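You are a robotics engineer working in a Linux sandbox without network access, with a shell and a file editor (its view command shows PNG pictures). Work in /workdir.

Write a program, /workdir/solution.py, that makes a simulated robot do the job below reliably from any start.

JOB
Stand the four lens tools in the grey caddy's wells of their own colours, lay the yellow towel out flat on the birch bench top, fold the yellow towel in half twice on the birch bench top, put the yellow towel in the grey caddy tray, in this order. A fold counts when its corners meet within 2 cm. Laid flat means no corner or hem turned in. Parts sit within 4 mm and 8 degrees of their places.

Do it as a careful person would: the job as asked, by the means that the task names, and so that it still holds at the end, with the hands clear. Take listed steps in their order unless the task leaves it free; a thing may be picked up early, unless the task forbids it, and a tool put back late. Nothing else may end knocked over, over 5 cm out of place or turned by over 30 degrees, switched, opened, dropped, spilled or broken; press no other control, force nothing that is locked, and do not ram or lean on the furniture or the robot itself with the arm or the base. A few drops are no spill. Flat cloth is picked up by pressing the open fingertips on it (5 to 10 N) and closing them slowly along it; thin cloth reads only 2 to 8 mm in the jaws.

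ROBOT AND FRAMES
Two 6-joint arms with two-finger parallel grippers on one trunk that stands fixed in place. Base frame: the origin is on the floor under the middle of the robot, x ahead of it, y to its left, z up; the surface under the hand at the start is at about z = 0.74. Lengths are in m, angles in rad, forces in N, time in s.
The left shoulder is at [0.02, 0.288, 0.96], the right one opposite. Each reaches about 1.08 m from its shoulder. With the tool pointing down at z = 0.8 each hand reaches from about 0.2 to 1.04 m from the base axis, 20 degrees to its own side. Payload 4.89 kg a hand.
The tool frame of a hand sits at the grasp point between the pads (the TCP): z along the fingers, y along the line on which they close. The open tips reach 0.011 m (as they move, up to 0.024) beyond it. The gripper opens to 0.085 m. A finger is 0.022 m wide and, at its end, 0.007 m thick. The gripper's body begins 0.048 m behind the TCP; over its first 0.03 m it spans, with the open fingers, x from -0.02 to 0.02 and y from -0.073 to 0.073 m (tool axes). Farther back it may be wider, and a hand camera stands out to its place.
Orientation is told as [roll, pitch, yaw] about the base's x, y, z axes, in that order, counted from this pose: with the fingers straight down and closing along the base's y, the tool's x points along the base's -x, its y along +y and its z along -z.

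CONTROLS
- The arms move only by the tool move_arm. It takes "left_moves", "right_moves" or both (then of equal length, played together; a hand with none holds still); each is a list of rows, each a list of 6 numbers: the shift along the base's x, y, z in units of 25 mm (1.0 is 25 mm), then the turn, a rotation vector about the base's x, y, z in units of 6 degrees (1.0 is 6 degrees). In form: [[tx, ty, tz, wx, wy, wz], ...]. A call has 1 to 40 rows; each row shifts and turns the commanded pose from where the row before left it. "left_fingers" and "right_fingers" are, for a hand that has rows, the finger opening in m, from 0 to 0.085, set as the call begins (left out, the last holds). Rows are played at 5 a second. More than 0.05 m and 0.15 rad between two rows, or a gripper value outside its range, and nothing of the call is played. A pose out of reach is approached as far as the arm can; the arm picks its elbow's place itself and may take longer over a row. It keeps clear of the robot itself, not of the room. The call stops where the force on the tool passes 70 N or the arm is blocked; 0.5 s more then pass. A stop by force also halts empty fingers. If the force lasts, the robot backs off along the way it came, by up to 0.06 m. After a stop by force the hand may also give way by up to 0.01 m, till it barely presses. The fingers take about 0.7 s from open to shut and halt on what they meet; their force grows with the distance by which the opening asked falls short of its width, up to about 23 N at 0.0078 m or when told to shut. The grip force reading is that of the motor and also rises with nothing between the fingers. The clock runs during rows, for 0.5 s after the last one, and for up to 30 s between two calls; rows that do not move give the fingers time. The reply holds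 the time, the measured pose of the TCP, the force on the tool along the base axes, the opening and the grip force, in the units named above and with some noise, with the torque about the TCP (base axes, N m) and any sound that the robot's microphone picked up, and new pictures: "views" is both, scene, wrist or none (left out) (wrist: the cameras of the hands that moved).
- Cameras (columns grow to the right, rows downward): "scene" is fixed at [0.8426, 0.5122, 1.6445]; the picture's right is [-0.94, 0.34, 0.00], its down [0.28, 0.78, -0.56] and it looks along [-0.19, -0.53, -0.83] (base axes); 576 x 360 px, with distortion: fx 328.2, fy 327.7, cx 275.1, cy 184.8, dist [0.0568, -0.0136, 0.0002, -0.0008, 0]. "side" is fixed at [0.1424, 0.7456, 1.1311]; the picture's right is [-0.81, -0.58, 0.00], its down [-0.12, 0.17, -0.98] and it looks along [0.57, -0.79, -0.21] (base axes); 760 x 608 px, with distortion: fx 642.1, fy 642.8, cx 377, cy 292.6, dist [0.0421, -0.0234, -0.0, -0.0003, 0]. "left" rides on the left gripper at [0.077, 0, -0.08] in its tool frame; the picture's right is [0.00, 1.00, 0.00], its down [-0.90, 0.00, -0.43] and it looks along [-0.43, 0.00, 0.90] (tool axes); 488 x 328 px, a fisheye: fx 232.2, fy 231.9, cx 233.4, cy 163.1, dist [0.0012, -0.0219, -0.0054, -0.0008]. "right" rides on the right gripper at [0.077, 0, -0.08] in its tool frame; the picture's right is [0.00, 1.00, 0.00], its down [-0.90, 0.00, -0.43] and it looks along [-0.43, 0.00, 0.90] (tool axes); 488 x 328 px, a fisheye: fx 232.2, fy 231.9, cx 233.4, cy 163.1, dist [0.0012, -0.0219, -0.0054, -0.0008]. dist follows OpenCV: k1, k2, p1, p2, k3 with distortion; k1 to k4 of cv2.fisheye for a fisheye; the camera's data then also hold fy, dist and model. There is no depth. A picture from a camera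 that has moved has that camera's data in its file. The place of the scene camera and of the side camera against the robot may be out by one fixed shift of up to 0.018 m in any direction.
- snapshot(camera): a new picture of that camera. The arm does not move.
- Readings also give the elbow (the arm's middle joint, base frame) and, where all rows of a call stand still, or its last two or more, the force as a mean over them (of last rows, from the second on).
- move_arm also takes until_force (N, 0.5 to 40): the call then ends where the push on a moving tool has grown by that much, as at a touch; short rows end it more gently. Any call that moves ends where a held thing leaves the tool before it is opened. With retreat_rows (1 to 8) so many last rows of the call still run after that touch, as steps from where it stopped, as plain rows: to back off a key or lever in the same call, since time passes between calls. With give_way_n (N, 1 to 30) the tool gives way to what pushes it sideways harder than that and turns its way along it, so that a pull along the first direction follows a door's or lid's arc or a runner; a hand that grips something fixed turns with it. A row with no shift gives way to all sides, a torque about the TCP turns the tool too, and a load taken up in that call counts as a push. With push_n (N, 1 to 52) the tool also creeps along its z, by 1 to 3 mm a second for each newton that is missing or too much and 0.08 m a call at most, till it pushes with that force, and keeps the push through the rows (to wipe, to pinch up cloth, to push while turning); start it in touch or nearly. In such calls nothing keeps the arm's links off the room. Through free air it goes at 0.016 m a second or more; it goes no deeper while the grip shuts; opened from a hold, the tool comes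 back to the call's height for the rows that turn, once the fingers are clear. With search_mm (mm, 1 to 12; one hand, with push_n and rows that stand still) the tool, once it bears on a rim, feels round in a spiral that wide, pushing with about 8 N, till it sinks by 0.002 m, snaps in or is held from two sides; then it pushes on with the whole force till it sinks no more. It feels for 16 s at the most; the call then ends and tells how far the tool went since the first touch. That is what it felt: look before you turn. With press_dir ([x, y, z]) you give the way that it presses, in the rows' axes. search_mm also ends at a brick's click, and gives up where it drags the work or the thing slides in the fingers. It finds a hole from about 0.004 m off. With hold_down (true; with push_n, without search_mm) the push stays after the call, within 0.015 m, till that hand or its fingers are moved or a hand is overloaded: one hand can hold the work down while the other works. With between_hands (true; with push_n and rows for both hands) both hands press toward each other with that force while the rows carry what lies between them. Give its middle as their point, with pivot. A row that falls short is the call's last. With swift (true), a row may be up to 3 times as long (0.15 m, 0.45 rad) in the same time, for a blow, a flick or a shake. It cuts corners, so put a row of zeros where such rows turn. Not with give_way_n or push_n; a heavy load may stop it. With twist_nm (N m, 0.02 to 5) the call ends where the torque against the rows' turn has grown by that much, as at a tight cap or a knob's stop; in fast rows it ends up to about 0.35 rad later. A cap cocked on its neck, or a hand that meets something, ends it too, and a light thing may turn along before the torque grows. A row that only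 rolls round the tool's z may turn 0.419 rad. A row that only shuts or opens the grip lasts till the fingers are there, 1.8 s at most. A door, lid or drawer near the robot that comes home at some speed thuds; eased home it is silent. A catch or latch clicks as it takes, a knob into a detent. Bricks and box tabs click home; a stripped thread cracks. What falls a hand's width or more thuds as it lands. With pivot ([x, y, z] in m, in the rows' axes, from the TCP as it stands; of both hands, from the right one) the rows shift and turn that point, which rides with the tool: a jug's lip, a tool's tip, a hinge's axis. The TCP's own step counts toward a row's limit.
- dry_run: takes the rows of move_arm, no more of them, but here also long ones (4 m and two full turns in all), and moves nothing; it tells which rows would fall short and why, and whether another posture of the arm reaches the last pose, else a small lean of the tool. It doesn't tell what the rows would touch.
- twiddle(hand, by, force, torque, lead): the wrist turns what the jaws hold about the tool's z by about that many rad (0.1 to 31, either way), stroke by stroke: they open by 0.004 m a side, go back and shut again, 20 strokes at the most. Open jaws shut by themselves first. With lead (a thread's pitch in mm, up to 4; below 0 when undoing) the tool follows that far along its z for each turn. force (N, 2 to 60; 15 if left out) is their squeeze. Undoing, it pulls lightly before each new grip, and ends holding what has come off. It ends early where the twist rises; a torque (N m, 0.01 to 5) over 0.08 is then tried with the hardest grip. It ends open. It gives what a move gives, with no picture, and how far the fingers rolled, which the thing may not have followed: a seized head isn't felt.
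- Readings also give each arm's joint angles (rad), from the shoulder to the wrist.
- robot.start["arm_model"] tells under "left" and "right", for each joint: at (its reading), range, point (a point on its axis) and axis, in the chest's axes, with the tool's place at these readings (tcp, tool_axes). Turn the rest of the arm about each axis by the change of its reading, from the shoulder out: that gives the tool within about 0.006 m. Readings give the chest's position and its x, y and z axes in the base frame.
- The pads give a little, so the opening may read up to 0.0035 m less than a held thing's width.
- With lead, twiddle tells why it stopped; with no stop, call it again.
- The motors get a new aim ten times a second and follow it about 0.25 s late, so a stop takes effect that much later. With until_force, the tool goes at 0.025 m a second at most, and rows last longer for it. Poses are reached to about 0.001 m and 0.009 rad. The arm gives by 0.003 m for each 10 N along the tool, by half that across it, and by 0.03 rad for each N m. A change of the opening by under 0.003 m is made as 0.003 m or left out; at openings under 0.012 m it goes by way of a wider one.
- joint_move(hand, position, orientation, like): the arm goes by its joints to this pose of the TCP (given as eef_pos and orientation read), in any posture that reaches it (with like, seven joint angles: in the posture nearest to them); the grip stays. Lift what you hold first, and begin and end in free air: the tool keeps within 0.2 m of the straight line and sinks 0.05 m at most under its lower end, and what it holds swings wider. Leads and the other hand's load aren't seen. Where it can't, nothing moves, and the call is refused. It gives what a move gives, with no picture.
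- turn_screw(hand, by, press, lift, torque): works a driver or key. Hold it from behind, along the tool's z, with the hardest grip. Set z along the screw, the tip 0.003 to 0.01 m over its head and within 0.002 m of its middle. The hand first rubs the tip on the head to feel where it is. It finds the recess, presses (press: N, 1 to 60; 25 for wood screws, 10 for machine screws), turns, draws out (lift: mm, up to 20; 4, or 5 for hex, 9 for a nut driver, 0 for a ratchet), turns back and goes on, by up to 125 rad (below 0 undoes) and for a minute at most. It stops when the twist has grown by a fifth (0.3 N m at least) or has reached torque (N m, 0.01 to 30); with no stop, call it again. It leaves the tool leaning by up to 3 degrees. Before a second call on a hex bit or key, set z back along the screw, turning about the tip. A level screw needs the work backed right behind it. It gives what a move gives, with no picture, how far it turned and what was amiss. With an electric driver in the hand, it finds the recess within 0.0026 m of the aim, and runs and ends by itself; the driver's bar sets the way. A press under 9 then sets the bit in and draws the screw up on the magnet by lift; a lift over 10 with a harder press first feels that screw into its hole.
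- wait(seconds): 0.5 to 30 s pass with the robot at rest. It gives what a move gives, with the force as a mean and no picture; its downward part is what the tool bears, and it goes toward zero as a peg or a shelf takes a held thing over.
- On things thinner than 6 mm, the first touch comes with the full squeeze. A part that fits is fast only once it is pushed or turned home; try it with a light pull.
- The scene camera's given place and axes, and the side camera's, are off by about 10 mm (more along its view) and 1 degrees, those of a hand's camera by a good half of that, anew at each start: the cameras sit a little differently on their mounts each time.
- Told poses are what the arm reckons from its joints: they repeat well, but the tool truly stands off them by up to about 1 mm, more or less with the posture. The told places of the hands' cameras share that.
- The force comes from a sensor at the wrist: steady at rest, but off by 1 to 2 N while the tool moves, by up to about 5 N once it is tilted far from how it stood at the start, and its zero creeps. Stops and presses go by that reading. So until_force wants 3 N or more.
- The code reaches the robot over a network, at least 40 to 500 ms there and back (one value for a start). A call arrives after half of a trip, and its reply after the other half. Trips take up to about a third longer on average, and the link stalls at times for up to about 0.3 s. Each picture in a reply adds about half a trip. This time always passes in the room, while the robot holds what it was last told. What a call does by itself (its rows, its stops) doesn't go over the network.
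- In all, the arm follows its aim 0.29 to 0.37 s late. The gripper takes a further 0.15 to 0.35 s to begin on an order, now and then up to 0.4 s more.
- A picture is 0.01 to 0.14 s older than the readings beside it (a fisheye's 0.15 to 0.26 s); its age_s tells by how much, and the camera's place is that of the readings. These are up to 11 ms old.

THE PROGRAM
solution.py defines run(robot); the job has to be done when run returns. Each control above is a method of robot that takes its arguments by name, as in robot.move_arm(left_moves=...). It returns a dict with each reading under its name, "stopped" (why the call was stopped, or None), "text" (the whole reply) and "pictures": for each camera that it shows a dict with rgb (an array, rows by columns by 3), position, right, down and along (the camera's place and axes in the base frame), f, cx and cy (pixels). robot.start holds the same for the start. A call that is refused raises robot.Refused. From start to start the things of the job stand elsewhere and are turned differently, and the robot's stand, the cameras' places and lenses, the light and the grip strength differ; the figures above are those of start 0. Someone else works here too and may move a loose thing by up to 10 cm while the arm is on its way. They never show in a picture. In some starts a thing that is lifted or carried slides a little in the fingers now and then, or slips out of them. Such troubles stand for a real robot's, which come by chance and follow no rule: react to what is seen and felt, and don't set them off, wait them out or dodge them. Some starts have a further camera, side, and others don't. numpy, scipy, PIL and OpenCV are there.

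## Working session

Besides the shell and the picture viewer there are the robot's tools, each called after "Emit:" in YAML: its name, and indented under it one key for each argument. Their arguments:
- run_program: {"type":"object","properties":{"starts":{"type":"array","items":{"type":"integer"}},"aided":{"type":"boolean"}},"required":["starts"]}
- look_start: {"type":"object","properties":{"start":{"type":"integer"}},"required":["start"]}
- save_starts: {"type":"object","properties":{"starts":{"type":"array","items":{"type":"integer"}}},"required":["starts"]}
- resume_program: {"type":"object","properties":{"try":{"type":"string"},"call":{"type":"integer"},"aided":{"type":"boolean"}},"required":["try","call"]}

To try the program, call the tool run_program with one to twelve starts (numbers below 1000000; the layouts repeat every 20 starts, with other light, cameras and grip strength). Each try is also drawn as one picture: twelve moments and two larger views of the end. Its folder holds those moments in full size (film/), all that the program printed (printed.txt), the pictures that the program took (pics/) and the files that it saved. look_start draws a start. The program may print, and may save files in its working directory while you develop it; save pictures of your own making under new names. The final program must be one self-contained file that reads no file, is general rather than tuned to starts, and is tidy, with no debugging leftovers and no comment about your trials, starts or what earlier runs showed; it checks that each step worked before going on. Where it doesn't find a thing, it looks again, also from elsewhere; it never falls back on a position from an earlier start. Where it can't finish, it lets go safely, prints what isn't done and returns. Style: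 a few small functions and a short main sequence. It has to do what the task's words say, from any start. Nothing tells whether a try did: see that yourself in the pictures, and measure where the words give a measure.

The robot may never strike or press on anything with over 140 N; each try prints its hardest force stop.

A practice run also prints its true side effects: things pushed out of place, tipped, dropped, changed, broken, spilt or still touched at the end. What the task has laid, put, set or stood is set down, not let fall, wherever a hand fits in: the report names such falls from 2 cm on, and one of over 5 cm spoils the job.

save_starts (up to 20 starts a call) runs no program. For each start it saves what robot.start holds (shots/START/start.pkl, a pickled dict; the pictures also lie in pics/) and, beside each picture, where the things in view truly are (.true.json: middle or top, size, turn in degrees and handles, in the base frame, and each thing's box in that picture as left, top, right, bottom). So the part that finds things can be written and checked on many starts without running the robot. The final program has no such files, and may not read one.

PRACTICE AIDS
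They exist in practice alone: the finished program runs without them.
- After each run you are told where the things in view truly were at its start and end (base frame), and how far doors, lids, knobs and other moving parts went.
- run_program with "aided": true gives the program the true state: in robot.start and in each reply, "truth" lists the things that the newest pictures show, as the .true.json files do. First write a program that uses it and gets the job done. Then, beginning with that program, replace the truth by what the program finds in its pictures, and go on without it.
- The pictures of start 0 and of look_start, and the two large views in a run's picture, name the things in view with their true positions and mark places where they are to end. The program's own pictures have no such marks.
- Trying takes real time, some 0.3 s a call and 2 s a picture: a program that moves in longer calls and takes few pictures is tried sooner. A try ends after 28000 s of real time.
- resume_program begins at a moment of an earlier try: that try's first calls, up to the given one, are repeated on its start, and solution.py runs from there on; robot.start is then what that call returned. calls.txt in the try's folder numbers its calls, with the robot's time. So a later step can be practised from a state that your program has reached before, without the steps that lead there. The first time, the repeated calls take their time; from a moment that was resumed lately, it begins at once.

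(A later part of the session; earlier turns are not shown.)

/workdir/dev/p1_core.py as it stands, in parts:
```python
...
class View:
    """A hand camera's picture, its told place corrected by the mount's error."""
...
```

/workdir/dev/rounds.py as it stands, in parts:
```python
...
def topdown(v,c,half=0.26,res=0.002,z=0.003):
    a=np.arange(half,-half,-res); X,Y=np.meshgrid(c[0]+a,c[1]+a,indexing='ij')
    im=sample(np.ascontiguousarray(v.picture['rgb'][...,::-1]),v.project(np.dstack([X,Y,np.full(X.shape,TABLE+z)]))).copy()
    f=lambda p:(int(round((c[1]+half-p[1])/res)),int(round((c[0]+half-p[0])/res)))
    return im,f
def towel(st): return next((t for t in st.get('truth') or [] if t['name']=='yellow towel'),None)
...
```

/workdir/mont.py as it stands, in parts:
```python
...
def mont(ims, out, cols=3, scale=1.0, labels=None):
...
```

View /tmp/a.png

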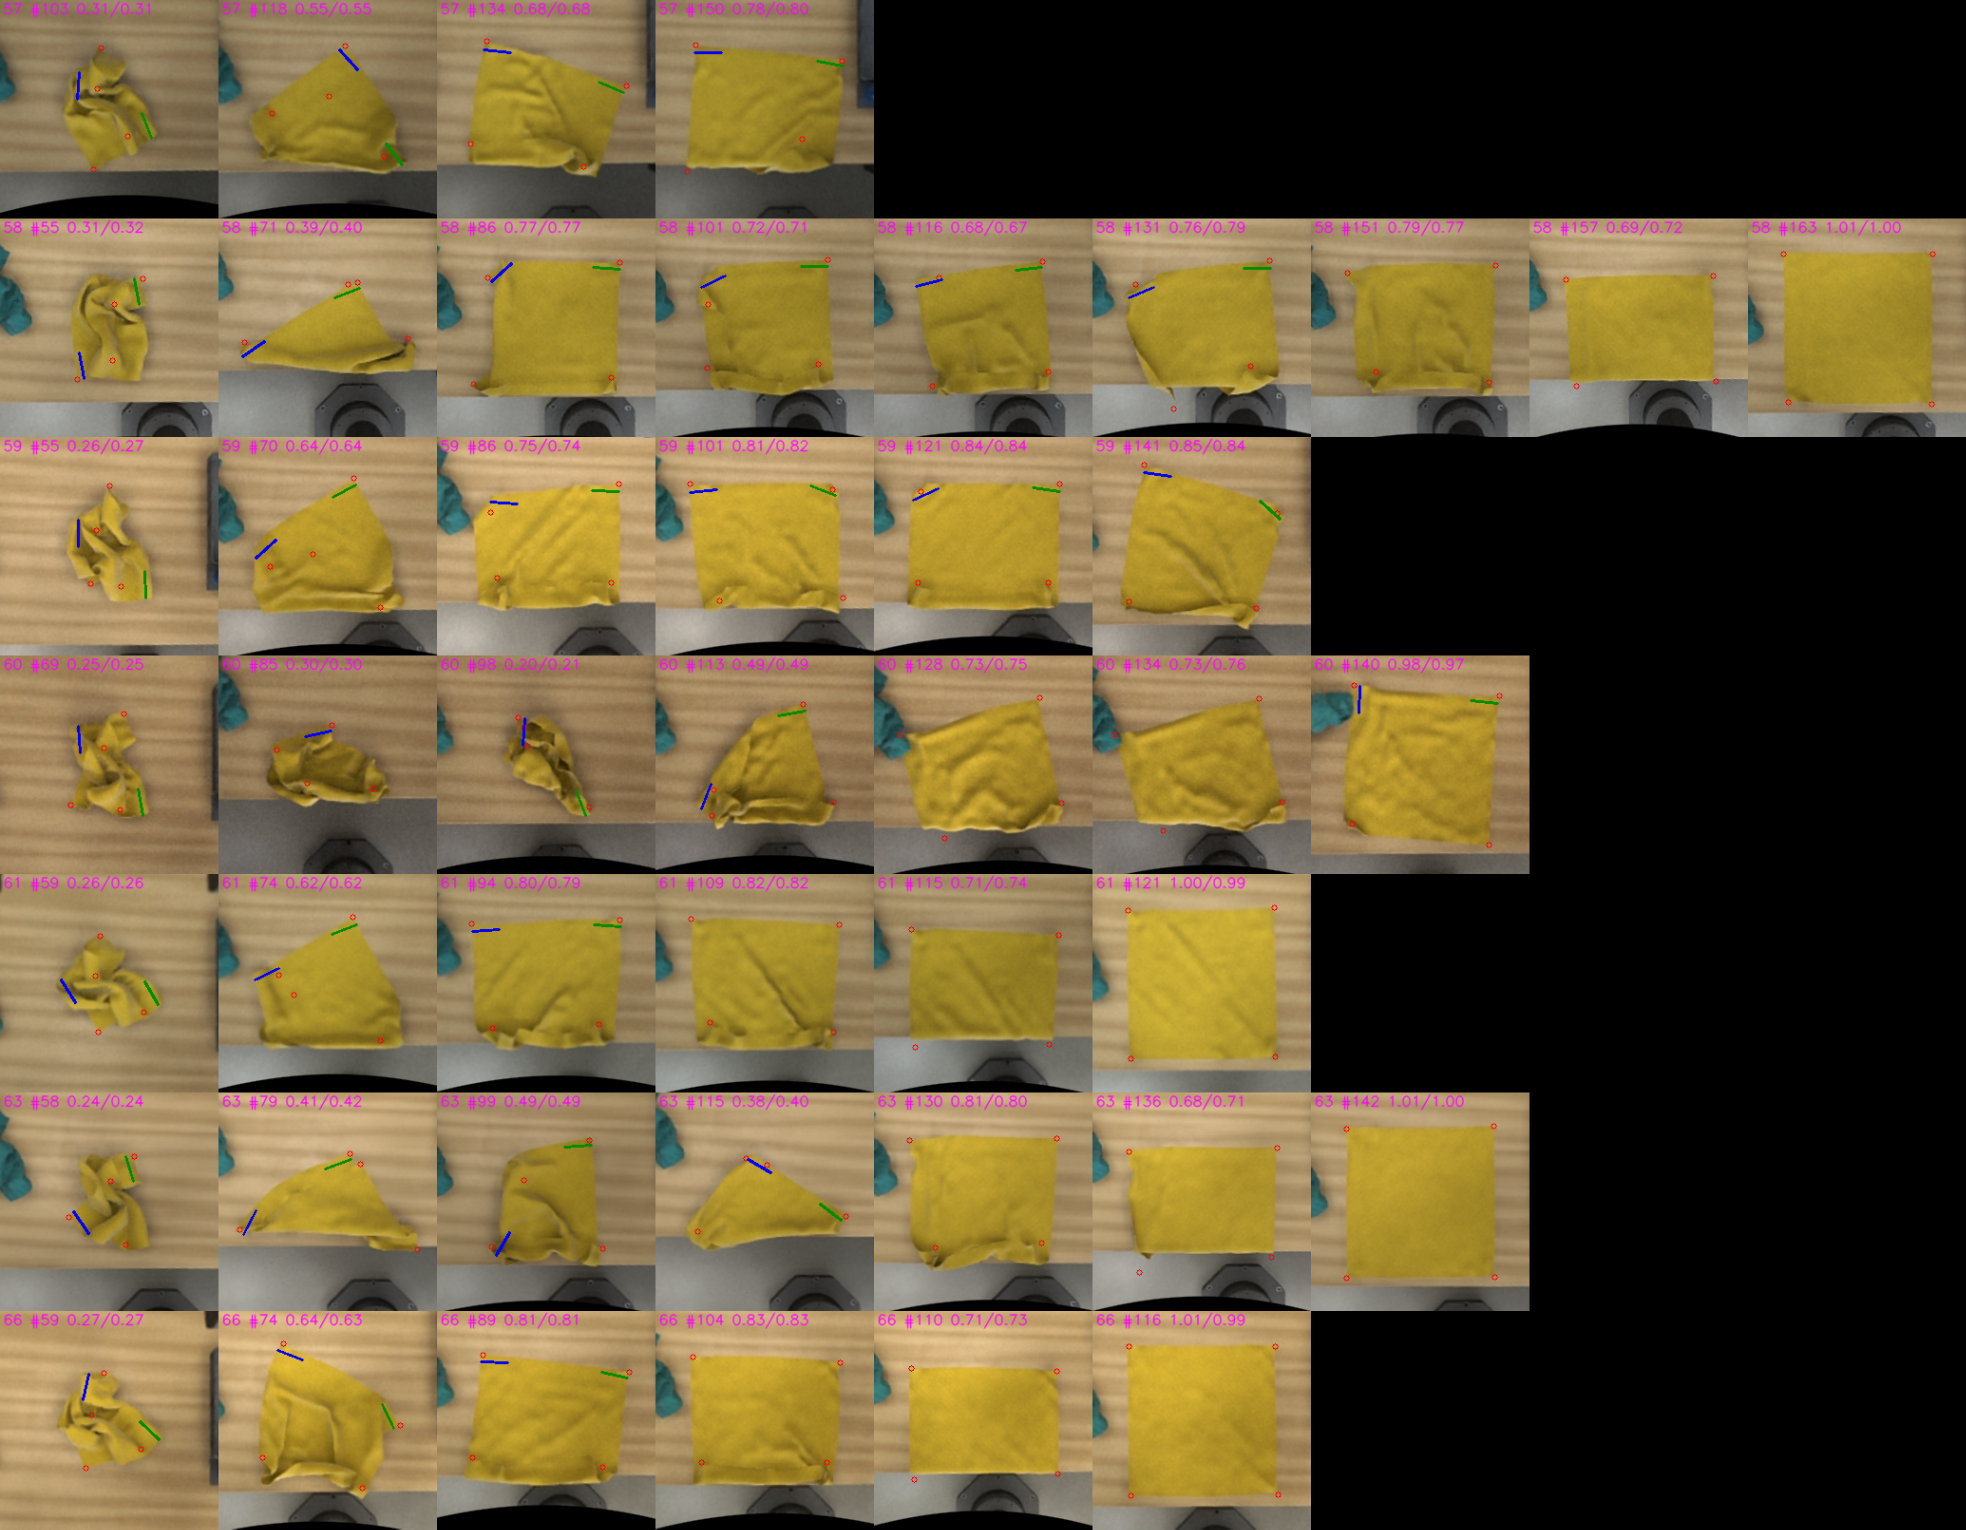

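```bash
cd /workdir/dev; cat fl.py; cat last.sh; grep -h "ROUND" ../runs/030_start{57,58,59,61,66}/dbg.txt | cut -c1-110; python3 fl.py 030
```

```text
import sys,re,glob,ast,numpy as np
r=sys.argv[1]; f=glob.glob('../runs/%s_start%s/dbg.txt'%tuple((r.split('.')+['*'])[:2]))[0]
lo,hi=(int(a) for a in sys.argv[2].split('-')) if len(sys.argv)>2 else (0,9999); n=0
for l in open(f):
    l=l.rstrip()
    if l.startswith('#'):
        n=int(l.split()[0][1:])
        if not lo<=n<=hi: continue
        hs=re.findall(r'([LR]) (\[[^\]]*\]) (\[[^\]]*\]) F(\[[^\]]*\]) w([\d.]+)/(\d+)',l)
        tail=l.split('}',1)[1][:90] if '}' in l else ''
        print('\n#%d'%n,*['%s %d,%d,%d w%d/%s'%(h,*np.round(1000*(np.array(ast.literal_eval(p))-[0,0,0.764])),round(1e4*float(w)),g) for h,p,o,F,w,g in hs],tail,end='')
    elif not lo<=n<=hi: continue
    elif l.startswith('      towel'):
        c=np.array(ast.literal_eval(re.search(r'\[\[.*\]\]',l)[0]))-[0,0,0.74]; print('  |',' '.join('%d,%d,%d'%tuple(np.round(1000*x)) for x in c),end='')
    elif l.startswith(('FOLD','TRAY','GIVE','ROUND','Trace')): print('\n'+l.split('{')[0],end='')
#!/bin/bash
# last.sh: panels and reports of the newest run
cd /workdir/dev; r=$(ls -d ../runs/* | sort | tail -1); echo $r; grep -E "REPORT|PINCH|Error|stopped|FOLD|TRAY" $r/dbg.txt | cut -c1-${W:-200}
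python3 - $r "$@" <<'PY'
import sys; r=sys.argv[1]; sys.argv=['x']+sys.argv[2:]
exec(open('rounds.py').read().split("if __name__")[0].replace("m=[e for e in L if e['tag']=='mounts'][0]","m=([e for e in L if e['tag']=='mounts']+[dict(mounts={'left':np.zeros(6)})])[0]"))
o,l=panels(r,0.2,float(sys.argv[1]) if len(sys.argv)>1 else 0.0014); mont(o,'/tmp/a.png',min(len(o),5),1,l)
PY
ROUND cover 0.31 False [0.1345, 0.222, 0.1742, 0.1866] [0.0232, 0.0126, 0.0128, 0.0134] [0.0444, 0.3746] {'swe
ROUND cover 0.55 False [0.3129, 0.316, 0.2854, 0.128] [0.0417, 0.0186, 0.0381, 0.0003] [0.0444, 0.3746] {'swee
ROUND cover 0.68 False [0.3154, 0.1897, 0.2812, 0.2638] [0.0149, 0.0041, 0.0015, 0.008] [0.0444, 0.3746] {'swe
ROUND cover 0.78 False [0.3162, 0.2409, 0.3086, 0.2527] [0.0052, 0.006, 0.0199, 0.0016] [0.0444, 0.3646] {'swe
ROUND cover 0.78 False [0.2953, 0.2413, 0.3091, 0.2719] [0.0089, 0.0263, 0.0122, 0.009] [0.0394, 0.3746] {'swe
ROUND cover 0.31 False [0.1337, 0.2107, 0.1633, 0.2203] [0.031, 0.0069, 0.0204, 0.01] [0.0483, 0.3704] {'sweep
ROUND cover 0.39 False [0.1777, 0.1001, 0.4105, 0.2848] [0.0147, 0.0305, 0.0129, 0.0494] [0.0483, 0.3654] {'sw
ROUND cover 0.77 False [0.2573, 0.2772, 0.271, 0.2832] [0.0085, 0.0034, 0.0062, 0.0014] [0.0483, 0.3704] {'swe
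ROUND cover 0.72 False [0.279, 0.2847, 0.2534, 0.2616] [0.0291, 0.0026, 0.0274, 0.0045] [0.0483, 0.3704] {'swe
ROUND cover 0.68 False [0.2766, 0.2661, 0.2384, 0.2488] [0.0097, 0.0056, 0.0046, 0.0025] [0.0483, 0.3704] {'sw
ROUND cover 0.76 False [0.3201, 0.2845, 0.2881, 0.2269] [0.0308, 0.0076, 0.0338, 0.0095] [0.0483, 0.3704] {'sw
ROUND cover 0.79 False [0.2988, 0.2637, 0.2866, 0.2617] [0.0114, 0.0092, 0.0023, 0.0211] [0.0483, 0.3704] {'sw
ROUND cover 1.01 True [0.3124, 0.3165, 0.3103, 0.317] [0.0004, 0.0038, 0.0025, 0.0099] [0.0483, 0.3754] {'swee
ROUND cover 0.26 False [0.1433, 0.2439, 0.1188, 0.1785] [0.0264, 0.0006, 0.0232, 0.0157] [0.0439, 0.3752] {'sw
ROUND cover 0.64 False [0.2978, 0.3081, 0.3014, 0.1375] [0.0267, 0.0244, 0.0181, 0.0043] [0.0439, 0.3752] {'sw
ROUND cover 0.75 False [0.3123, 0.2541, 0.2974, 0.2381] [0.0296, 0.0092, 0.0037, 0.0146] [0.0439, 0.3702] {'sw
ROUND cover 0.81 False [0.3194, 0.2623, 0.2924, 0.2582] [0.0067, 0.0169, 0.0002, 0.0078] [0.0439, 0.3752] {'sw
ROUND cover 0.84 False [0.3125, 0.2643, 0.3176, 0.2612] [0.0189, 0.0046, 0.0107, 0.0081] [0.0439, 0.3752] {'sw
ROUND cover 0.85 False [0.3182, 0.2391, 0.2896, 0.3141] [0.0133, 0.0144, 0.0013, 0.0163] [0.0439, 0.3752] {'sw
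ROUND cover 0.83 False [0.3172, 0.2537, 0.3095, 0.2626] [0.0166, 0.0056, 0.0033, 0.0052] [0.0439, 0.3752] {'sw
ROUND cover 0.26 False [0.1519, 0.2087, 0.1296, 0.1651] [0.015, 0.0089, 0.0116, 0.0238] [0.049, 0.3699] {'swee
ROUND cover 0.62 False [0.2491, 0.3074, 0.3187, 0.1512] [0.0025, 0.016, 0.0314, 0.003] [0.044, 0.3699] {'sweep
ROUND cover 0.80 False [0.3165, 0.2702, 0.2925, 0.2557] [0.0024, 0.0102, 0.0126, 0.0291] [0.049, 0.3699] {'swe
ROUND cover 0.82 False [0.3165, 0.2586, 0.2839, 0.2777] [0.0102, 0.0065, 0.0013, 0.0151] [0.049, 0.3699] {'swe
ROUND cover 1.00 True [0.309, 0.3151, 0.3141, 0.3135] [0.003, 0.0033, 0.0079, 0.0039] [0.049, 0.3699] {'sweep'
ROUND cover 0.27 False [0.1339, 0.238, 0.1788, 0.1335] [0.0036, 0.0179, 0.026, 0.0102] [0.0486, 0.3744] {'swee
ROUND cover 0.64 False [0.3018, 0.1709, 0.2538, 0.2994] [0.0233, 0.0237, 0.001, 0.0214] [0.0486, 0.3744] {'swe
ROUND cover 0.81 False [0.3085, 0.2423, 0.3178, 0.2701] [0.0032, 0.0044, 0.0201, 0.0084] [0.0486, 0.3744] {'sw
ROUND cover 0.83 False [0.3196, 0.2593, 0.2986, 0.2716] [0.0094, 0.0096, 0.0073, 0.0015] [0.0486, 0.3744] {'sw
ROUND cover 1.01 True [0.3098, 0.316, 0.3129, 0.3174] [0.0037, 0.0032, 0.0048, 0.0021] [0.0486, 0.3744] {'swee

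#1 R 680,-250,216 w851/0   | 696,252,1 749,202,4 563,220,1 621,340,1
#2 R 721,-150,116 w851/0 
#3 R 660,-132,137 w851/0 
#4 R 710,-150,226 w851/0 
#5 R 660,-172,136 w851/0 
#6 R 500,-480,246 w851/0 
#7 L 714,-9,196 w851/0 
#8 L 674,-48,127 w851/0 
#9 L 675,-68,135 w851/0 
#10 L 499,479,246 w851/0 
#11 R 554,-228,176 w851/0 
#12 R 554,-28,176 w851/0 
#13 R 554,151,176 w851/0 
#14 R 574,-349,176 w851/0 
#15 R 574,-95,121 w369/0 
#16 R 574,-99,117 w369/0 
#17 R 574,-98,30 w369/0 
#18 R 574,-98,30 w198/21 
#19 R 574,-98,93 w198/21 
#20 R 684,-219,93 w198/21 
#21 R 654,-236,97 w198/21 
#22 R 654,-236,34 w198/21  stopped in row 16 (right hand): the force on the tool changed by as much as was asked; th
#23 R 654,-236,34 w334/0 
#24 R 654,-236,136 w334/0 
#25 R 590,-264,121 w429/0 
#26 R 590,-262,116 w429/0 
#27 R 590,-262,38 w429/0 
#28 R 590,-262,38 w262/21 
#29 R 590,-262,160 w262/21 
#30 R 678,-209,160 w262/21 
#31 R 655,-185,164 w262/21 
#32 R 655,-185,42 w262/21  stopped in row 29 (right hand): the force on the tool changed by as much as was asked; th
#33 R 655,-185,42 w410/0 
#34 R 654,-185,136 w410/0 
#35 R 567,-195,122 w479/0 
#36 R 566,-194,115 w479/0 
#37 R 567,-194,36 w479/0 
#38 R 567,-194,36 w315/21 
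#39 R 567,-194,98 w315/21 
#40 R 689,-64,98 w315/21 
#41 R 654,-65,102 w315/21 
#42 R 654,-64,40 w315/21  stopped in row 16 (right hand): the force on the tool changed by as much as was asked; th
#43 R 654,-64,40 w464/0 
#44 R 653,-65,136 w464/0 
#45 R 585,-22,121 w623/0 
#46 R 585,-22,117 w623/0 
#47 R 585,-22,43 w623/0 
#48 R 585,-21,44 w395/19 
#49 R 585,-21,176 w395/19 
#50 R 679,-150,177 w395/20 
#51 R 654,-124,182 w395/19 
#52 R 654,-124,48 w395/19  stopped in row 32 (right hand): the force on the tool changed by as much as was asked; th
#53 R 654,-124,48 w604/0 
#54 R 654,-124,136 w600/0 
#55 R 714,-149,216 w604/0 
#56 R 525,-145,136 w600/0 
#57 L 742,191,404 w851/0 R 559,-250,256 w851/0 
#58 L 706,254,402 w851/0 R 501,-250,256 w851/0 
ROUND cover 0.24 False [0.0707, 0.2181, 0.1757, 0.1648] [0.0032, 0.0013, 0.0193, 0.0167] [0.0484, 0.37] 
#59 L 610,313,50 w562/0 R 724,209,52 w562/0 
#60 L 609,314,6 w562/0 R 719,209,7 w562/0   | 696,252,1 745,196,1 563,220,1 621,340,1
#61 L 609,314,-1 w562/0 R 719,209,-2 w562/0 
#62 L 609,315,1 w0/15 R 720,210,3 w34/21 
#63 L 609,314,10 w0/15 R 719,209,10 w30/20   | 703,254,1 725,187,21 562,218,1 596,326,1
#64 L 603,311,51 w703/0 
#65 L 591,301,6 w703/0 
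#66 L 592,301,-1 w703/0 
#67 L 592,301,2 w23/21 
#68 L 592,301,11 w23/21   | 703,254,1 725,187,21 562,218,1 586,308,25
#69 L 646,303,160 w23/20 R 713,174,160 w30/21 
#70 L 675,294,350 w23/21 R 670,149,352 w30/21 
#71 L 674,400,350 w23/20 R 670,43,352 w30/21  stopped in row 24 (right hand): the force on the tool changed by as much as was asked; th  | 686,144,227 658,23,363 666,184,191 676,408,365
#72 L 930,397,332 w23/21 R 916,46,334 w30/21 
#73 L 929,397,322 w23/21 R 919,46,325 w30/21 
#74 L 594,397,31 w23/21 R 593,45,30 w30/21 
#75 L 556,398,7 w30/21 R 554,46,5 w30/21   | 688,141,16 540,27,17 710,175,1 559,407,17
#76 L 534,408,5 w608/0 R 534,36,4 w604/0   | 685,152,15 539,40,37 707,174,1 546,406,24
#77 L 534,408,136 w608/0 R 534,36,136 w604/0   | 685,152,15 504,31,11 707,174,1 546,406,24
#78 L 738,222,404 w851/0 R 555,-249,256 w851/0 
#79 L 660,219,401 w851/0 R 455,-250,256 w851/0 
ROUND cover 0.41 False [0.1094, 0.2628, 0.4067, 0.1547] [0.0175, 0.0161, 0.0311, 0.0015] [0.0484, 0.375] 
#80 L 561,385,50 w562/0 R 686,198,50 w562/0 
#81 L 561,384,6 w562/0 R 683,199,7 w562/0   | 685,152,15 504,31,11 707,174,1 548,407,19
#82 L 561,383,-1 w562/0 R 683,199,-1 w562/0 
#83 L 561,383,1 w46/3 R 684,199,2 w0/17 
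#84 L 560,383,11 w42/3 R 683,198,10 w0/17  stopped in row 2 (right hand): the held thing left the tool; the commanded pose is now th  | 681,168,14 506,40,16 699,199,1 566,396,26
#85 R 680,206,51 w699/0 
#86 R 677,218,7 w699/0 
#87 R 677,218,-3 w699/0 
#88 R 675,220,2 w23/21 
#89 R 674,220,9 w23/21   | 683,171,9 505,42,16 685,216,1 568,394,26
#90 L 631,355,159 w30/20 R 692,173,160 w23/21 
#91 L 675,322,350 w30/21 R 672,131,351 w23/21 
#92 L 674,322,350 w30/21 R 672,130,352 w23/20  stopped in row 2 (right hand): the force on the tool changed by as much as was asked; the  | 594,236,130 630,106,86 680,118,343 687,329,366
#93 L 902,320,332 w30/20 R 886,133,332 w23/21 
#94 L 901,319,322 w30/22 R 884,134,321 w23/21 
#95 L 594,319,29 w30/21 R 594,135,30 w23/20 
#96 L 555,319,5 w30/21 R 554,134,5 w23/20   | 699,269,2 786,132,12 561,121,1 568,327,21
#97 L 535,329,3 w600/0 R 534,124,4 w600/0   | 692,270,1 777,130,13 549,108,3 551,332,23
#98 L 534,329,136 w600/0 R 534,124,136 w600/0   | 692,269,1 777,131,13 548,102,2 554,336,35
#99 L 737,226,404 w851/0 R 555,-250,255 w851/0   | 692,269,1 777,131,13 548,102,2 553,337,35
ROUND cover 0.49 False [0.1857, 0.2572, 0.2192, 0.2198] [0.0119, 0.0107, 0.0011, 0.007] [0.0484, 0.37] 
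#100 L 557,313,50 w559/0 R 764,153,51 w559/0 
#101 L 561,314,6 w559/0 R 762,155,6 w559/0   | 692,269,2 776,133,14 548,102,2 554,336,36
#102 L 561,314,0 w559/0 R 762,155,-2 w562/1 
#103 L 562,314,2 w30/21 R 763,155,4 w84/19 
#104 L 561,314,11 w27/21 R 761,155,11 w34/9   | 684,265,1 773,155,16 572,94,2 566,323,56
#105 L 629,339,160 w27/21 R 736,118,159 w34/9 
#106 L 675,343,350 w27/21 R 674,100,350 w34/8 
#107 L 674,361,349 w27/21 R 674,81,351 w30/21  stopped in row 6 (left hand): the force on the tool changed by as much as was asked; the   | 709,264,201 681,73,355 592,256,180 684,360,395
#108 L 930,359,333 w27/21 R 915,84,333 w30/21 
#109 L 931,358,271 w27/20 R 917,84,275 w30/21 
#110 L 594,360,29 w27/21 R 594,85,29 w30/20 
#111 L 554,360,5 w27/21 R 555,84,5 w30/21   | 689,285,4 561,75,9 666,237,1 564,359,50
#112 L 534,370,4 w604/0 R 534,73,4 w600/0   | 678,287,1 553,79,1 663,242,1 513,390,-71
#113 L 534,369,136 w604/0 R 534,73,135 w600/0   | 678,287,1 555,77,1 663,242,1 524,388,-72
#114 L 737,222,404 w851/0 R 554,-249,257 w851/0   | 678,287,1 555,77,1 663,242,1 523,388,-72
#115 L 640,246,402 w851/0 R 435,-251,256 w851/0 
ROUND cover 0.38 False [0.2957, 0.339, 0.0963, 0.2811] [0.0083, 0.0502, 0.0023, 0.067] [0.0484, 0.37] 
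#116 L 661,260,50 w562/0 R 564,108,49 w559/0 
#117 L 663,259,7 w562/0 R 564,109,7 w559/0 
#118 L 663,260,-1 w562/0 R 564,109,-1 w562/0 
#119 L 663,257,3 w122/20 R 565,110,3 w76/20 
#120 L 663,257,12 w122/19 R 564,111,11 w27/20   | 669,271,6 562,95,3 665,254,3 524,382,-72
#121 L 684,285,159 w118/18 R 634,121,159 w23/21 
#122 L 675,306,350 w118/18 R 671,136,352 w23/20 
#123 L 675,307,350 w118/17 R 670,136,352 w23/21  stopped in row 2 (left hand): the force on the tool changed by as much as was asked; the   | 673,311,335 680,119,346 661,71,98 664,364,91
#124 L 900,303,332 w110/17 R 885,138,328 w23/21 
#125 L 902,304,321 w110/17 R 884,140,319 w23/21 
#126 L 594,305,31 w110/17 R 594,139,29 w23/21 
#127 L 554,303,4 w110/17 R 555,140,5 w23/21   | 564,309,3 562,123,2 783,72,1 784,385,9
#128 L 534,313,3 w597/0 R 534,130,4 w604/0   | 544,341,5 556,114,2 776,81,1 770,391,9
#129 L 534,313,136 w600/0 R 534,130,137 w604/0   | 545,337,23 556,114,2 776,81,1 771,391,9
#130 L 737,221,405 w847/0 R 555,-250,255 w851/0 
ROUND cover 0.81 False [0.306, 0.2505, 0.2967, 0.2808] [0.009, 0.0042, 0.003, 0.0333] [0.0484, 0.37] 
#131 L 582,349,49 w205/0 R 582,131,50 w201/0 
#132 L 581,350,5 w205/0 R 580,132,6 w201/0   | 545,338,23 556,114,2 776,81,1 771,391,9
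#133 L 581,350,2 w205/0 R 581,133,2 w201/1 
#134 L 535,336,2 w205/0 R 535,109,2 w201/0   | 449,344,-50 477,86,-86 732,65,1 727,377,10
#135 L 534,336,79 w205/0 R 534,108,80 w201/0   | 469,355,-74 493,77,-92 731,65,1 724,377,11
#136 L 710,222,332 w851/0 R 504,-250,256 w851/0   | 469,354,-74 501,77,-93 731,65,1 724,377,11
#137 L 719,347,50 w201/0 R 716,95,52 w198/0 
#138 L 718,347,5 w201/0 R 714,97,5 w198/0 
#139 L 718,348,2 w201/0 R 715,97,3 w198/0 
#140 L 840,348,2 w201/0 R 835,97,3 w198/0   | 531,376,1 533,65,1 851,66,1 846,379,3
#141 L 840,348,79 w201/0 R 836,97,79 w198/0   | 531,376,1 533,65,1 851,67,1 845,377,10
#142 L 737,221,403 w851/0 R 554,-249,256 w851/0 
ROUND cover 1.01 True [0.3099, 0.315, 0.3129, 0.316] [0.0006, 0.0023, 0.0068, 0.006] [0.0484, 0.37] 
#143 L 690,360,51 w452/0 R 691,83,51 w452/0 
#144 L 691,359,6 w452/0 R 691,84,6 w452/0 
#145 L 691,359,0 w456/1 R 691,84,0 w456/0 
#146 L 692,359,2 w34/4 R 692,84,2 w27/8 
#147 L 691,359,10 w27/2 R 691,83,11 w27/8   | 551,377,1 553,65,1 833,63,1 828,377,9
#148 L 692,360,170 w27/2 R 692,83,170 w27/8   | 674,376,29 687,69,26 689,63,25 711,373,31
#149 L 476,324,151 w27/3 R 548,56,153 w27/7   | 452,335,11 547,42,9 553,37,8 484,339,11
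#150 L 563,346,128 w27/2 R 635,79,127 w27/8   | 503,345,1 596,50,1 605,49,1 530,344,1
#151 L 622,362,97 w27/3 R 693,95,98 w27/8   | 533,354,1 616,57,2 624,55,1 541,357,1
#152 L 670,375,41 w27/2 R 741,108,40 w27/8   | 539,358,1 618,58,2 627,55,1 546,360,1
#153 L 708,385,7 w30/3 R 780,118,7 w27/7   | 566,365,1 647,65,2 652,61,1 572,366,1
#154 L 709,386,7 w251/0 R 781,119,8 w247/0   | 566,364,1 647,65,2 652,60,1 572,366,1
#155 L 709,385,136 w251/0 R 782,118,135 w247/0 
#156 L 741,236,281 w851/0 R 536,-250,257 w851/0 
FOLD1 [0.3182, 0.1593, 0.3162, 0.1581] [0.0016, 0.0007, 0.008, 0.0056] ('TRUE', [6, 7], 0.755) [0.0027, 0.0027] 
#157 L 737,249,52 w452/0 R 621,218,52 w452/0 
#158 L 730,246,6 w452/0 R 619,218,9 w452/0 
#159 L 730,246,0 w460/1 R 620,218,2 w460/1 
#160 L 731,245,2 w129/3 R 619,219,4 w125/1 
#161 L 730,246,4 w110/0 R 619,218,5 w122/0   | 573,351,1 639,81,3 644,77,1 579,353,1
#162 L 730,246,4 w452/0 R 619,218,6 w452/0   | 573,354,1 641,75,3 646,70,1 579,356,1
#163 L 731,246,-1 w460/2 R 619,218,3 w456/2 
#164 L 731,247,2 w46/21 R 620,218,5 w53/21 
#165 L 730,246,8 w46/21 R 619,217,10 w53/21   | 577,334,1 637,96,2 641,92,1 582,336,1
#166 L 730,246,170 w46/21 R 619,217,174 w53/20   | 610,226,46 616,207,46 614,208,42 623,213,45
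#167 L 753,377,140 w46/21 R 642,348,141 w53/21   | 633,363,14 639,342,14 638,343,10 647,349,13
#168 L 776,290,114 w46/21 R 666,260,116 w53/20   | 647,300,1 657,278,1 652,293,1 655,296,1
#169 L 792,232,85 w46/20 R 681,202,87 w53/21   | 650,277,1 658,263,1 655,274,1 657,278,1
#170 L 804,184,41 w46/21 R 694,154,42 w53/20   | 653,260,3 659,248,1 657,258,2 659,261,3
#171 L 815,146,10 w49/22 R 704,115,11 w53/21   | 660,234,3 665,227,1 664,235,2 666,237,3
#172 L 823,117,9 w247/0 R 712,87,10 w251/0   | 666,233,4 669,228,1 668,236,2 671,236,4
#173 L 823,117,136 w247/0 R 712,87,136 w251/0   | 665,233,4 669,228,1 668,236,2 671,236,4
#174 L 805,189,282 w851/0 R 598,-249,256 w851/0 
FOLD2 [0.1596, 0.1604, 0.1619, 0.1612] [0.0051, 0.0023, 0.0031, 0.0046] ('TRUE', [4, 5, 7, 7, 8, 9], 0.762) [0.0046, 0.0053] 
#175 L 500,480,246 w851/0 
#176 R 770,108,50 w353/0 
#177 R 772,112,6 w353/0 
#178 R 773,113,2 w361/0 
#179 R 773,112,4 w80/21 
#180 R 773,112,12 w68/21   | 667,214,7 670,219,1 670,227,2 673,226,4
#181 R 771,78,59 w68/21   | 686,175,7 691,183,1 692,191,2 695,190,4
#182 R 797,-18,60 w68/21   | 713,80,7 719,88,1 720,96,2 723,95,4
#183 R 798,-178,61 w68/21   | 723,-69,7 733,-51,5 734,-48,6 740,-48,8
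#184 R 797,-208,16 w68/21   | 722,-83,9 733,-63,5 734,-61,6 740,-61,8
#185 R 798,-224,16 w296/0   | 722,-82,9 733,-63,5 733,-61,6 739,-61,8
#186 R 797,-223,135 w296/0 
#187 R 842,-148,215 w847/0 
TRAY [0.1541, 0.1535, 0.1616, 0.1646] [0.004, 0.006, 0.0015, 0.013] [0.0039, 0.0048] ('TRUE', [2, 6, 7, 22, 24, 27], 0.774) 0.0068 
```

```bash
cd /workdir/dev; python3 fl.py 030.58 162-210 | cut -c1-170; echo; python3 fl.py 030.66 115-165 | cut -c1-170
```

```text
#162 L 739,297,79 w203/0 R 738,45,78 w200/0   | 431,14,5 747,12,1 747,326,7 434,317,1
#163 L 659,170,402 w853/0 R 452,-250,256 w853/0 
ROUND cover 1.01 True [0.3124, 0.3165, 0.3103, 0.317] [0.0004, 0.0038, 0.0025, 0.0099] [0.0483, 0.3754] 
#164 L 590,308,50 w452/0 R 589,32,49 w452/0 
#165 L 590,308,6 w452/0 R 591,28,6 w452/0 
#166 L 589,308,0 w452/0 R 591,28,-2 w452/0 
#167 L 590,308,1 w23/39 R 591,29,0 w23/17 
#168 L 589,308,10 w23/39 R 591,29,9 w23/17   | 453,9,8 732,12,1 729,328,6 451,315,1
#169 L 589,308,170 w23/39 R 591,29,170 w23/17   | 582,12,28 586,16,29 595,328,29 591,314,30
#170 L 307,260,169 w23/39 R 380,-10,170 w23/16   | 367,-30,29 370,-26,29 302,279,28 303,264,28
#171 L 307,261,81 w23/39 R 379,-10,80 w23/17   | 367,-29,-61 370,-25,-61 306,281,-61 302,265,-60
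#172 L 568,332,30 w23/39 R 641,60,29 w23/16   | 520,10,9 520,12,5 443,321,1 444,302,2
#173 L 606,341,8 w23/39 R 680,70,8 w23/16   | 550,16,9 550,18,5 471,326,1 471,308,2
#174 L 636,348,9 w252/0 R 709,77,7 w255/0   | 557,15,9 557,18,5 470,324,1 471,305,2
#175 L 635,348,136 w252/0 R 709,77,137 w255/0 
#176 L 640,190,281 w853/0 R 434,-249,256 w853/0 
FOLD1 [0.3148, 0.1607, 0.3211, 0.1574] [0.0022, 0.0002, 0.005, 0.008] ('TRUE', [5, 19], 0.758) [0.0023, 0.0023] 
#177 L 638,205,51 w452/0 R 525,174,53 w452/0 
#178 L 632,206,6 w452/0 R 520,173,9 w452/0 
#179 L 632,206,0 w455/1 R 520,174,1 w461/1 
#180 L 632,206,2 w113/2 R 520,175,3 w119/4 
#181 L 631,206,6 w104/0 R 520,173,5 w113/1   | 552,32,10 553,33,7 472,307,1 474,289,2
#182 L 631,206,6 w452/0 R 520,173,5 w452/0   | 552,31,9 553,33,6 472,309,1 474,291,2
#183 L 632,206,0 w461/1 R 520,174,1 w461/3 
#184 L 632,206,2 w61/6 R 520,174,4 w49/38 
#185 L 631,206,9 w55/4 R 520,173,10 w41/39   | 546,51,9 547,52,6 473,284,1 475,265,1
#186 L 631,206,171 w55/5 R 520,173,172 w41/38   | 511,146,51 517,146,48 504,173,45 503,179,66
#187 L 652,331,140 w55/4 R 540,301,142 w41/39   | 528,277,20 534,277,17 523,303,14 522,309,36
#188 L 675,244,115 w55/5 R 563,214,117 w41/38   | 544,220,1 544,238,1 537,247,1 541,236,15
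#189 L 691,186,85 w55/4 R 579,156,86 w41/39   | 546,202,4 548,217,1 542,224,1 547,207,7
#190 L 704,138,41 w55/5 R 592,108,42 w41/39   | 549,191,4 552,204,1 546,210,1 550,193,7
#191 L 714,100,8 w55/5 R 602,70,14 w41/39   | 554,169,4 557,179,1 554,186,2 558,168,8
#192 L 722,70,8 w249/0 R 609,40,10 w252/0   | 556,169,4 560,180,1 558,186,2 561,167,8
#193 L 721,71,136 w249/0 R 609,40,136 w252/0   | 556,169,4 560,180,1 558,186,1 561,168,8
#194 L 703,144,283 w853/0 R 498,-249,256 w853/0 
FOLD2 [0.1614, 0.1685, 0.1571, 0.1633] [0.0037, 0.0023, 0.0049, 0.0042] ('TRUE', [6, 6, 12, 14, 17, 20], 0.768) [0.0055, 0.0041] 
#195 L 500,481,246 w853/0 
#196 R 672,59,49 w357/0 
#197 R 672,61,7 w357/0 
#198 R 672,62,1 w357/0 
#199 R 673,62,2 w32/39 
#200 R 672,61,10 w32/39   | 561,165,4 565,175,1 563,180,3 567,153,9
#201 R 672,30,60 w32/39   | 581,124,4 586,134,1 586,139,3 586,112,10
#202 R 697,-69,60 w32/39   | 607,27,4 613,36,1 613,41,3 611,14,10
#203 R 696,-229,60 w32/38   | 615,-112,7 619,-108,7 618,-106,9 615,-136,13
#204 R 696,-260,15 w32/39   | 615,-124,8 619,-120,8 619,-119,9 614,-150,11
#205 R 697,-276,16 w299/0   | 615,-125,8 619,-121,8 619,-120,9 614,-151,12
#206 R 697,-275,136 w299/0 
#207 R 753,-200,211 w853/0 
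TRAY [0.1547, 0.1544, 0.1614, 0.1555] [0.0029, 0.0033, 0.0028, 0.0042] [-0.0048, -0.0018] ('TRUE', [1, 6, 6, 26, 31, 32], 0.771) 0.0032 


#115 L 789,201,79 w200/0 R 789,-51,79 w200/0   | 798,225,1 484,221,11 486,-88,3 798,-82,10
#116 L 685,75,403 w852/0 R 503,-305,256 w852/0 
ROUND cover 1.01 True [0.3098, 0.316, 0.3129, 0.3174] [0.0037, 0.0032, 0.0048, 0.0021] [0.0486, 0.3744] 
#117 L 640,209,51 w452/0 R 642,-66,50 w452/0 
#118 L 644,208,6 w452/0 R 645,-71,5 w452/0 
#119 L 644,208,-1 w452/1 R 645,-71,-1 w456/0 
#120 L 644,208,2 w40/12 R 646,-71,1 w29/9 
#121 L 644,208,10 w29/7 R 645,-71,10 w29/9   | 762,237,1 503,223,10 506,-90,4 783,-74,10
#122 L 643,208,170 w29/7 R 645,-71,170 w29/9   | 629,233,44 620,221,34 632,-88,27 651,-79,31
#123 L 359,159,171 w29/6 R 431,-110,170 w29/9   | 344,181,42 337,167,33 421,-130,28 439,-116,32
#124 L 357,160,80 w29/7 R 430,-111,80 w29/9   | 344,181,-48 336,167,-57 426,-128,-63 443,-115,-58
#125 L 619,230,30 w29/7 R 690,-40,29 w29/9   | 495,221,4 485,207,13 568,-93,6 566,-84,1
#126 L 657,240,8 w29/7 R 729,-30,8 w29/9   | 528,232,4 518,218,14 598,-84,6 596,-74,1
#127 L 658,240,8 w248/0 R 730,-29,8 w248/0   | 529,232,5 518,219,13 598,-83,6 597,-74,1
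#128 L 658,240,135 w248/0 R 731,-29,136 w248/0 
#129 L 692,89,282 w852/0 R 485,-290,255 w852/0 
FOLD1 [0.3169, 0.1594, 0.3275, 0.1576] [0.0017, 0.0005, 0.0048, 0.0116] ('TRUE', [10, 19], 0.757) [0.0029, 0.0029] 
#130 L 681,106,51 w452/0 R 569,80,52 w452/0 
#131 L 678,103,6 w452/0 R 565,81,9 w452/0   | 529,232,4 518,219,13 598,-83,6 597,-74,1
#132 L 678,103,-1 w456/1 R 565,81,2 w456/2 
#133 L 679,104,2 w104/3 R 565,81,4 w120/2 
#134 L 678,103,5 w96/0 R 564,81,6 w116/0   | 533,220,5 522,203,13 594,-66,6 593,-58,1
#135 L 678,103,5 w449/0 R 564,81,7 w456/0   | 533,222,4 521,205,14 592,-72,6 592,-65,1
#136 L 678,103,-1 w456/3 R 564,83,3 w360/3 
#137 L 679,103,2 w56/24 R 565,82,5 w44/11 
#138 L 678,103,9 w32/37 R 564,81,11 w44/11   | 534,201,4 524,181,12 579,-57,6 580,-51,1
#139 L 677,103,171 w32/37 R 565,81,172 w44/11   | 567,81,44 551,91,61 560,52,32 567,79,28
#140 L 703,230,140 w32/37 R 591,200,142 w44/11   | 591,208,14 575,215,32 585,182,1 592,193,1
#141 L 726,143,115 w32/37 R 614,113,116 w44/11   | 602,156,7 592,142,12 592,153,1 597,162,5
#142 L 742,86,85 w32/36 R 630,56,86 w44/11   | 606,128,10 598,111,16 595,128,1 601,135,7
#143 L 754,38,41 w32/37 R 643,6,43 w44/11   | 611,108,11 603,89,20 599,109,1 606,115,10
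#144 L 765,-2,11 w32/36 R 653,-32,11 w40/37   | 617,87,11 608,67,19 607,91,1 613,97,10
#145 L 773,-29,9 w256/0 R 661,-60,10 w252/0   | 617,74,10 606,48,13 610,90,2 617,95,13
#146 L 772,-30,136 w256/0 R 661,-61,137 w252/0   | 617,74,10 604,43,10 610,90,2 617,95,13
#147 L 755,44,282 w852/0 R 549,-337,257 w852/0 
FOLD2 [0.1657, 0.1793, 0.1679, 0.165] [0.0028, 0.0094, 0.0139, 0.0043] ('TRUE', [14, 19, 21, 34, 48, 54], 0.761) [0.0032, 0.0044] 
#148 L 500,480,245 w852/0 
#149 R 717,-30,49 w504/0 
#150 R 714,-33,6 w504/0 
#151 R 714,-33,0 w504/0 
#152 R 715,-33,3 w32/14 
#153 R 714,-33,11 w32/13   | 621,62,11 614,25,10 613,79,2 621,85,13
#154 R 717,-59,61 w32/14   | 643,25,10 632,-10,12 633,52,2 642,55,13
#155 R 746,-169,60 w32/13   | 677,-78,9 664,-112,12 669,-51,2 677,-48,13
#156 R 747,-330,59 w32/13   | 685,-226,12 668,-257,17 676,-192,7 684,-195,15
#157 R 747,-359,16 w32/13   | 685,-239,13 669,-273,17 677,-203,8 684,-207,16
#158 R 747,-374,16 w304/0   | 685,-240,12 667,-274,17 677,-205,7 685,-208,16
#159 R 747,-374,136 w304/0 
#160 R 804,-299,212 w852/0 
TRAY [0.1721, 0.1679, 0.194, 0.1564] [0.0031, 0.001, 0.0147, 0.0018] [0.0039, 0.0019] ('TRUE', [12, 32, 36, 39, 68, 70], 0.775) 0.0032 
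```

```bash
cd /workdir/dev; cat > folds.py <<'EOF'
import sys; a=sys.argv; sys.argv=['x']
exec(open('rounds.py').read().split("if __name__")[0])
runs=sorted(glob.glob('../runs/%s_start*'%a[1]),key=lambda r:int(r.split('start')[-1]))
if len(a)>2 and a[2]!='-': runs=[r for r in runs if r.split('start')[-1] in a[2].split(',')]
ims=[];labs=[]
for run in runs:
    L=pickle.load(open(run+'/log.pkl','rb')); m=[e for e in L if e['tag']=='mounts']
    if not m: continue
    m=m[0]; last=None; flat=None
    for e in L:
        if e['tag']=='pic': last=e
        if e['tag']=='plan' and not e['plans']: flat=(last,e)
        if e['tag']=='fold':
            for l,x in ([flat] if e['stage']==1 and flat else [])+[(last,e)]:
                h='left' if 'left' in l['st']['pictures'] and x.get('stage')!=3 else 'right'
                if h not in l['st']['pictures']: h='left'
                v=View(l['st']['pictures'][h],m['mounts'][h]); o=x['outline']; half=0.19 if x.get('stage',0)<2 else 0.125
                im,f=topdown(v,(o.max(0)+o.min(0))/2,half,half/190); im=(255*(im/255.)**0.85).astype(np.uint8); t=towel(l['st'])
                if t:
                    for k,p in enumerate(t['own_corners']): cv2.circle(im,f(p),3,[(0,0,255),(255,0,0),(0,128,0),(0,0,0)][k],1)
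                ims.append(im); labs.append('%s #%d'%(run.split('start')[-1],l['n']))
mont(ims,'/tmp/a.png',int(a[3]) if len(a)>3 else 4,float(a[4]) if len(a)>4 else 1,labs)
EOF
python3 folds.py 030
```

```text
(no output)
```

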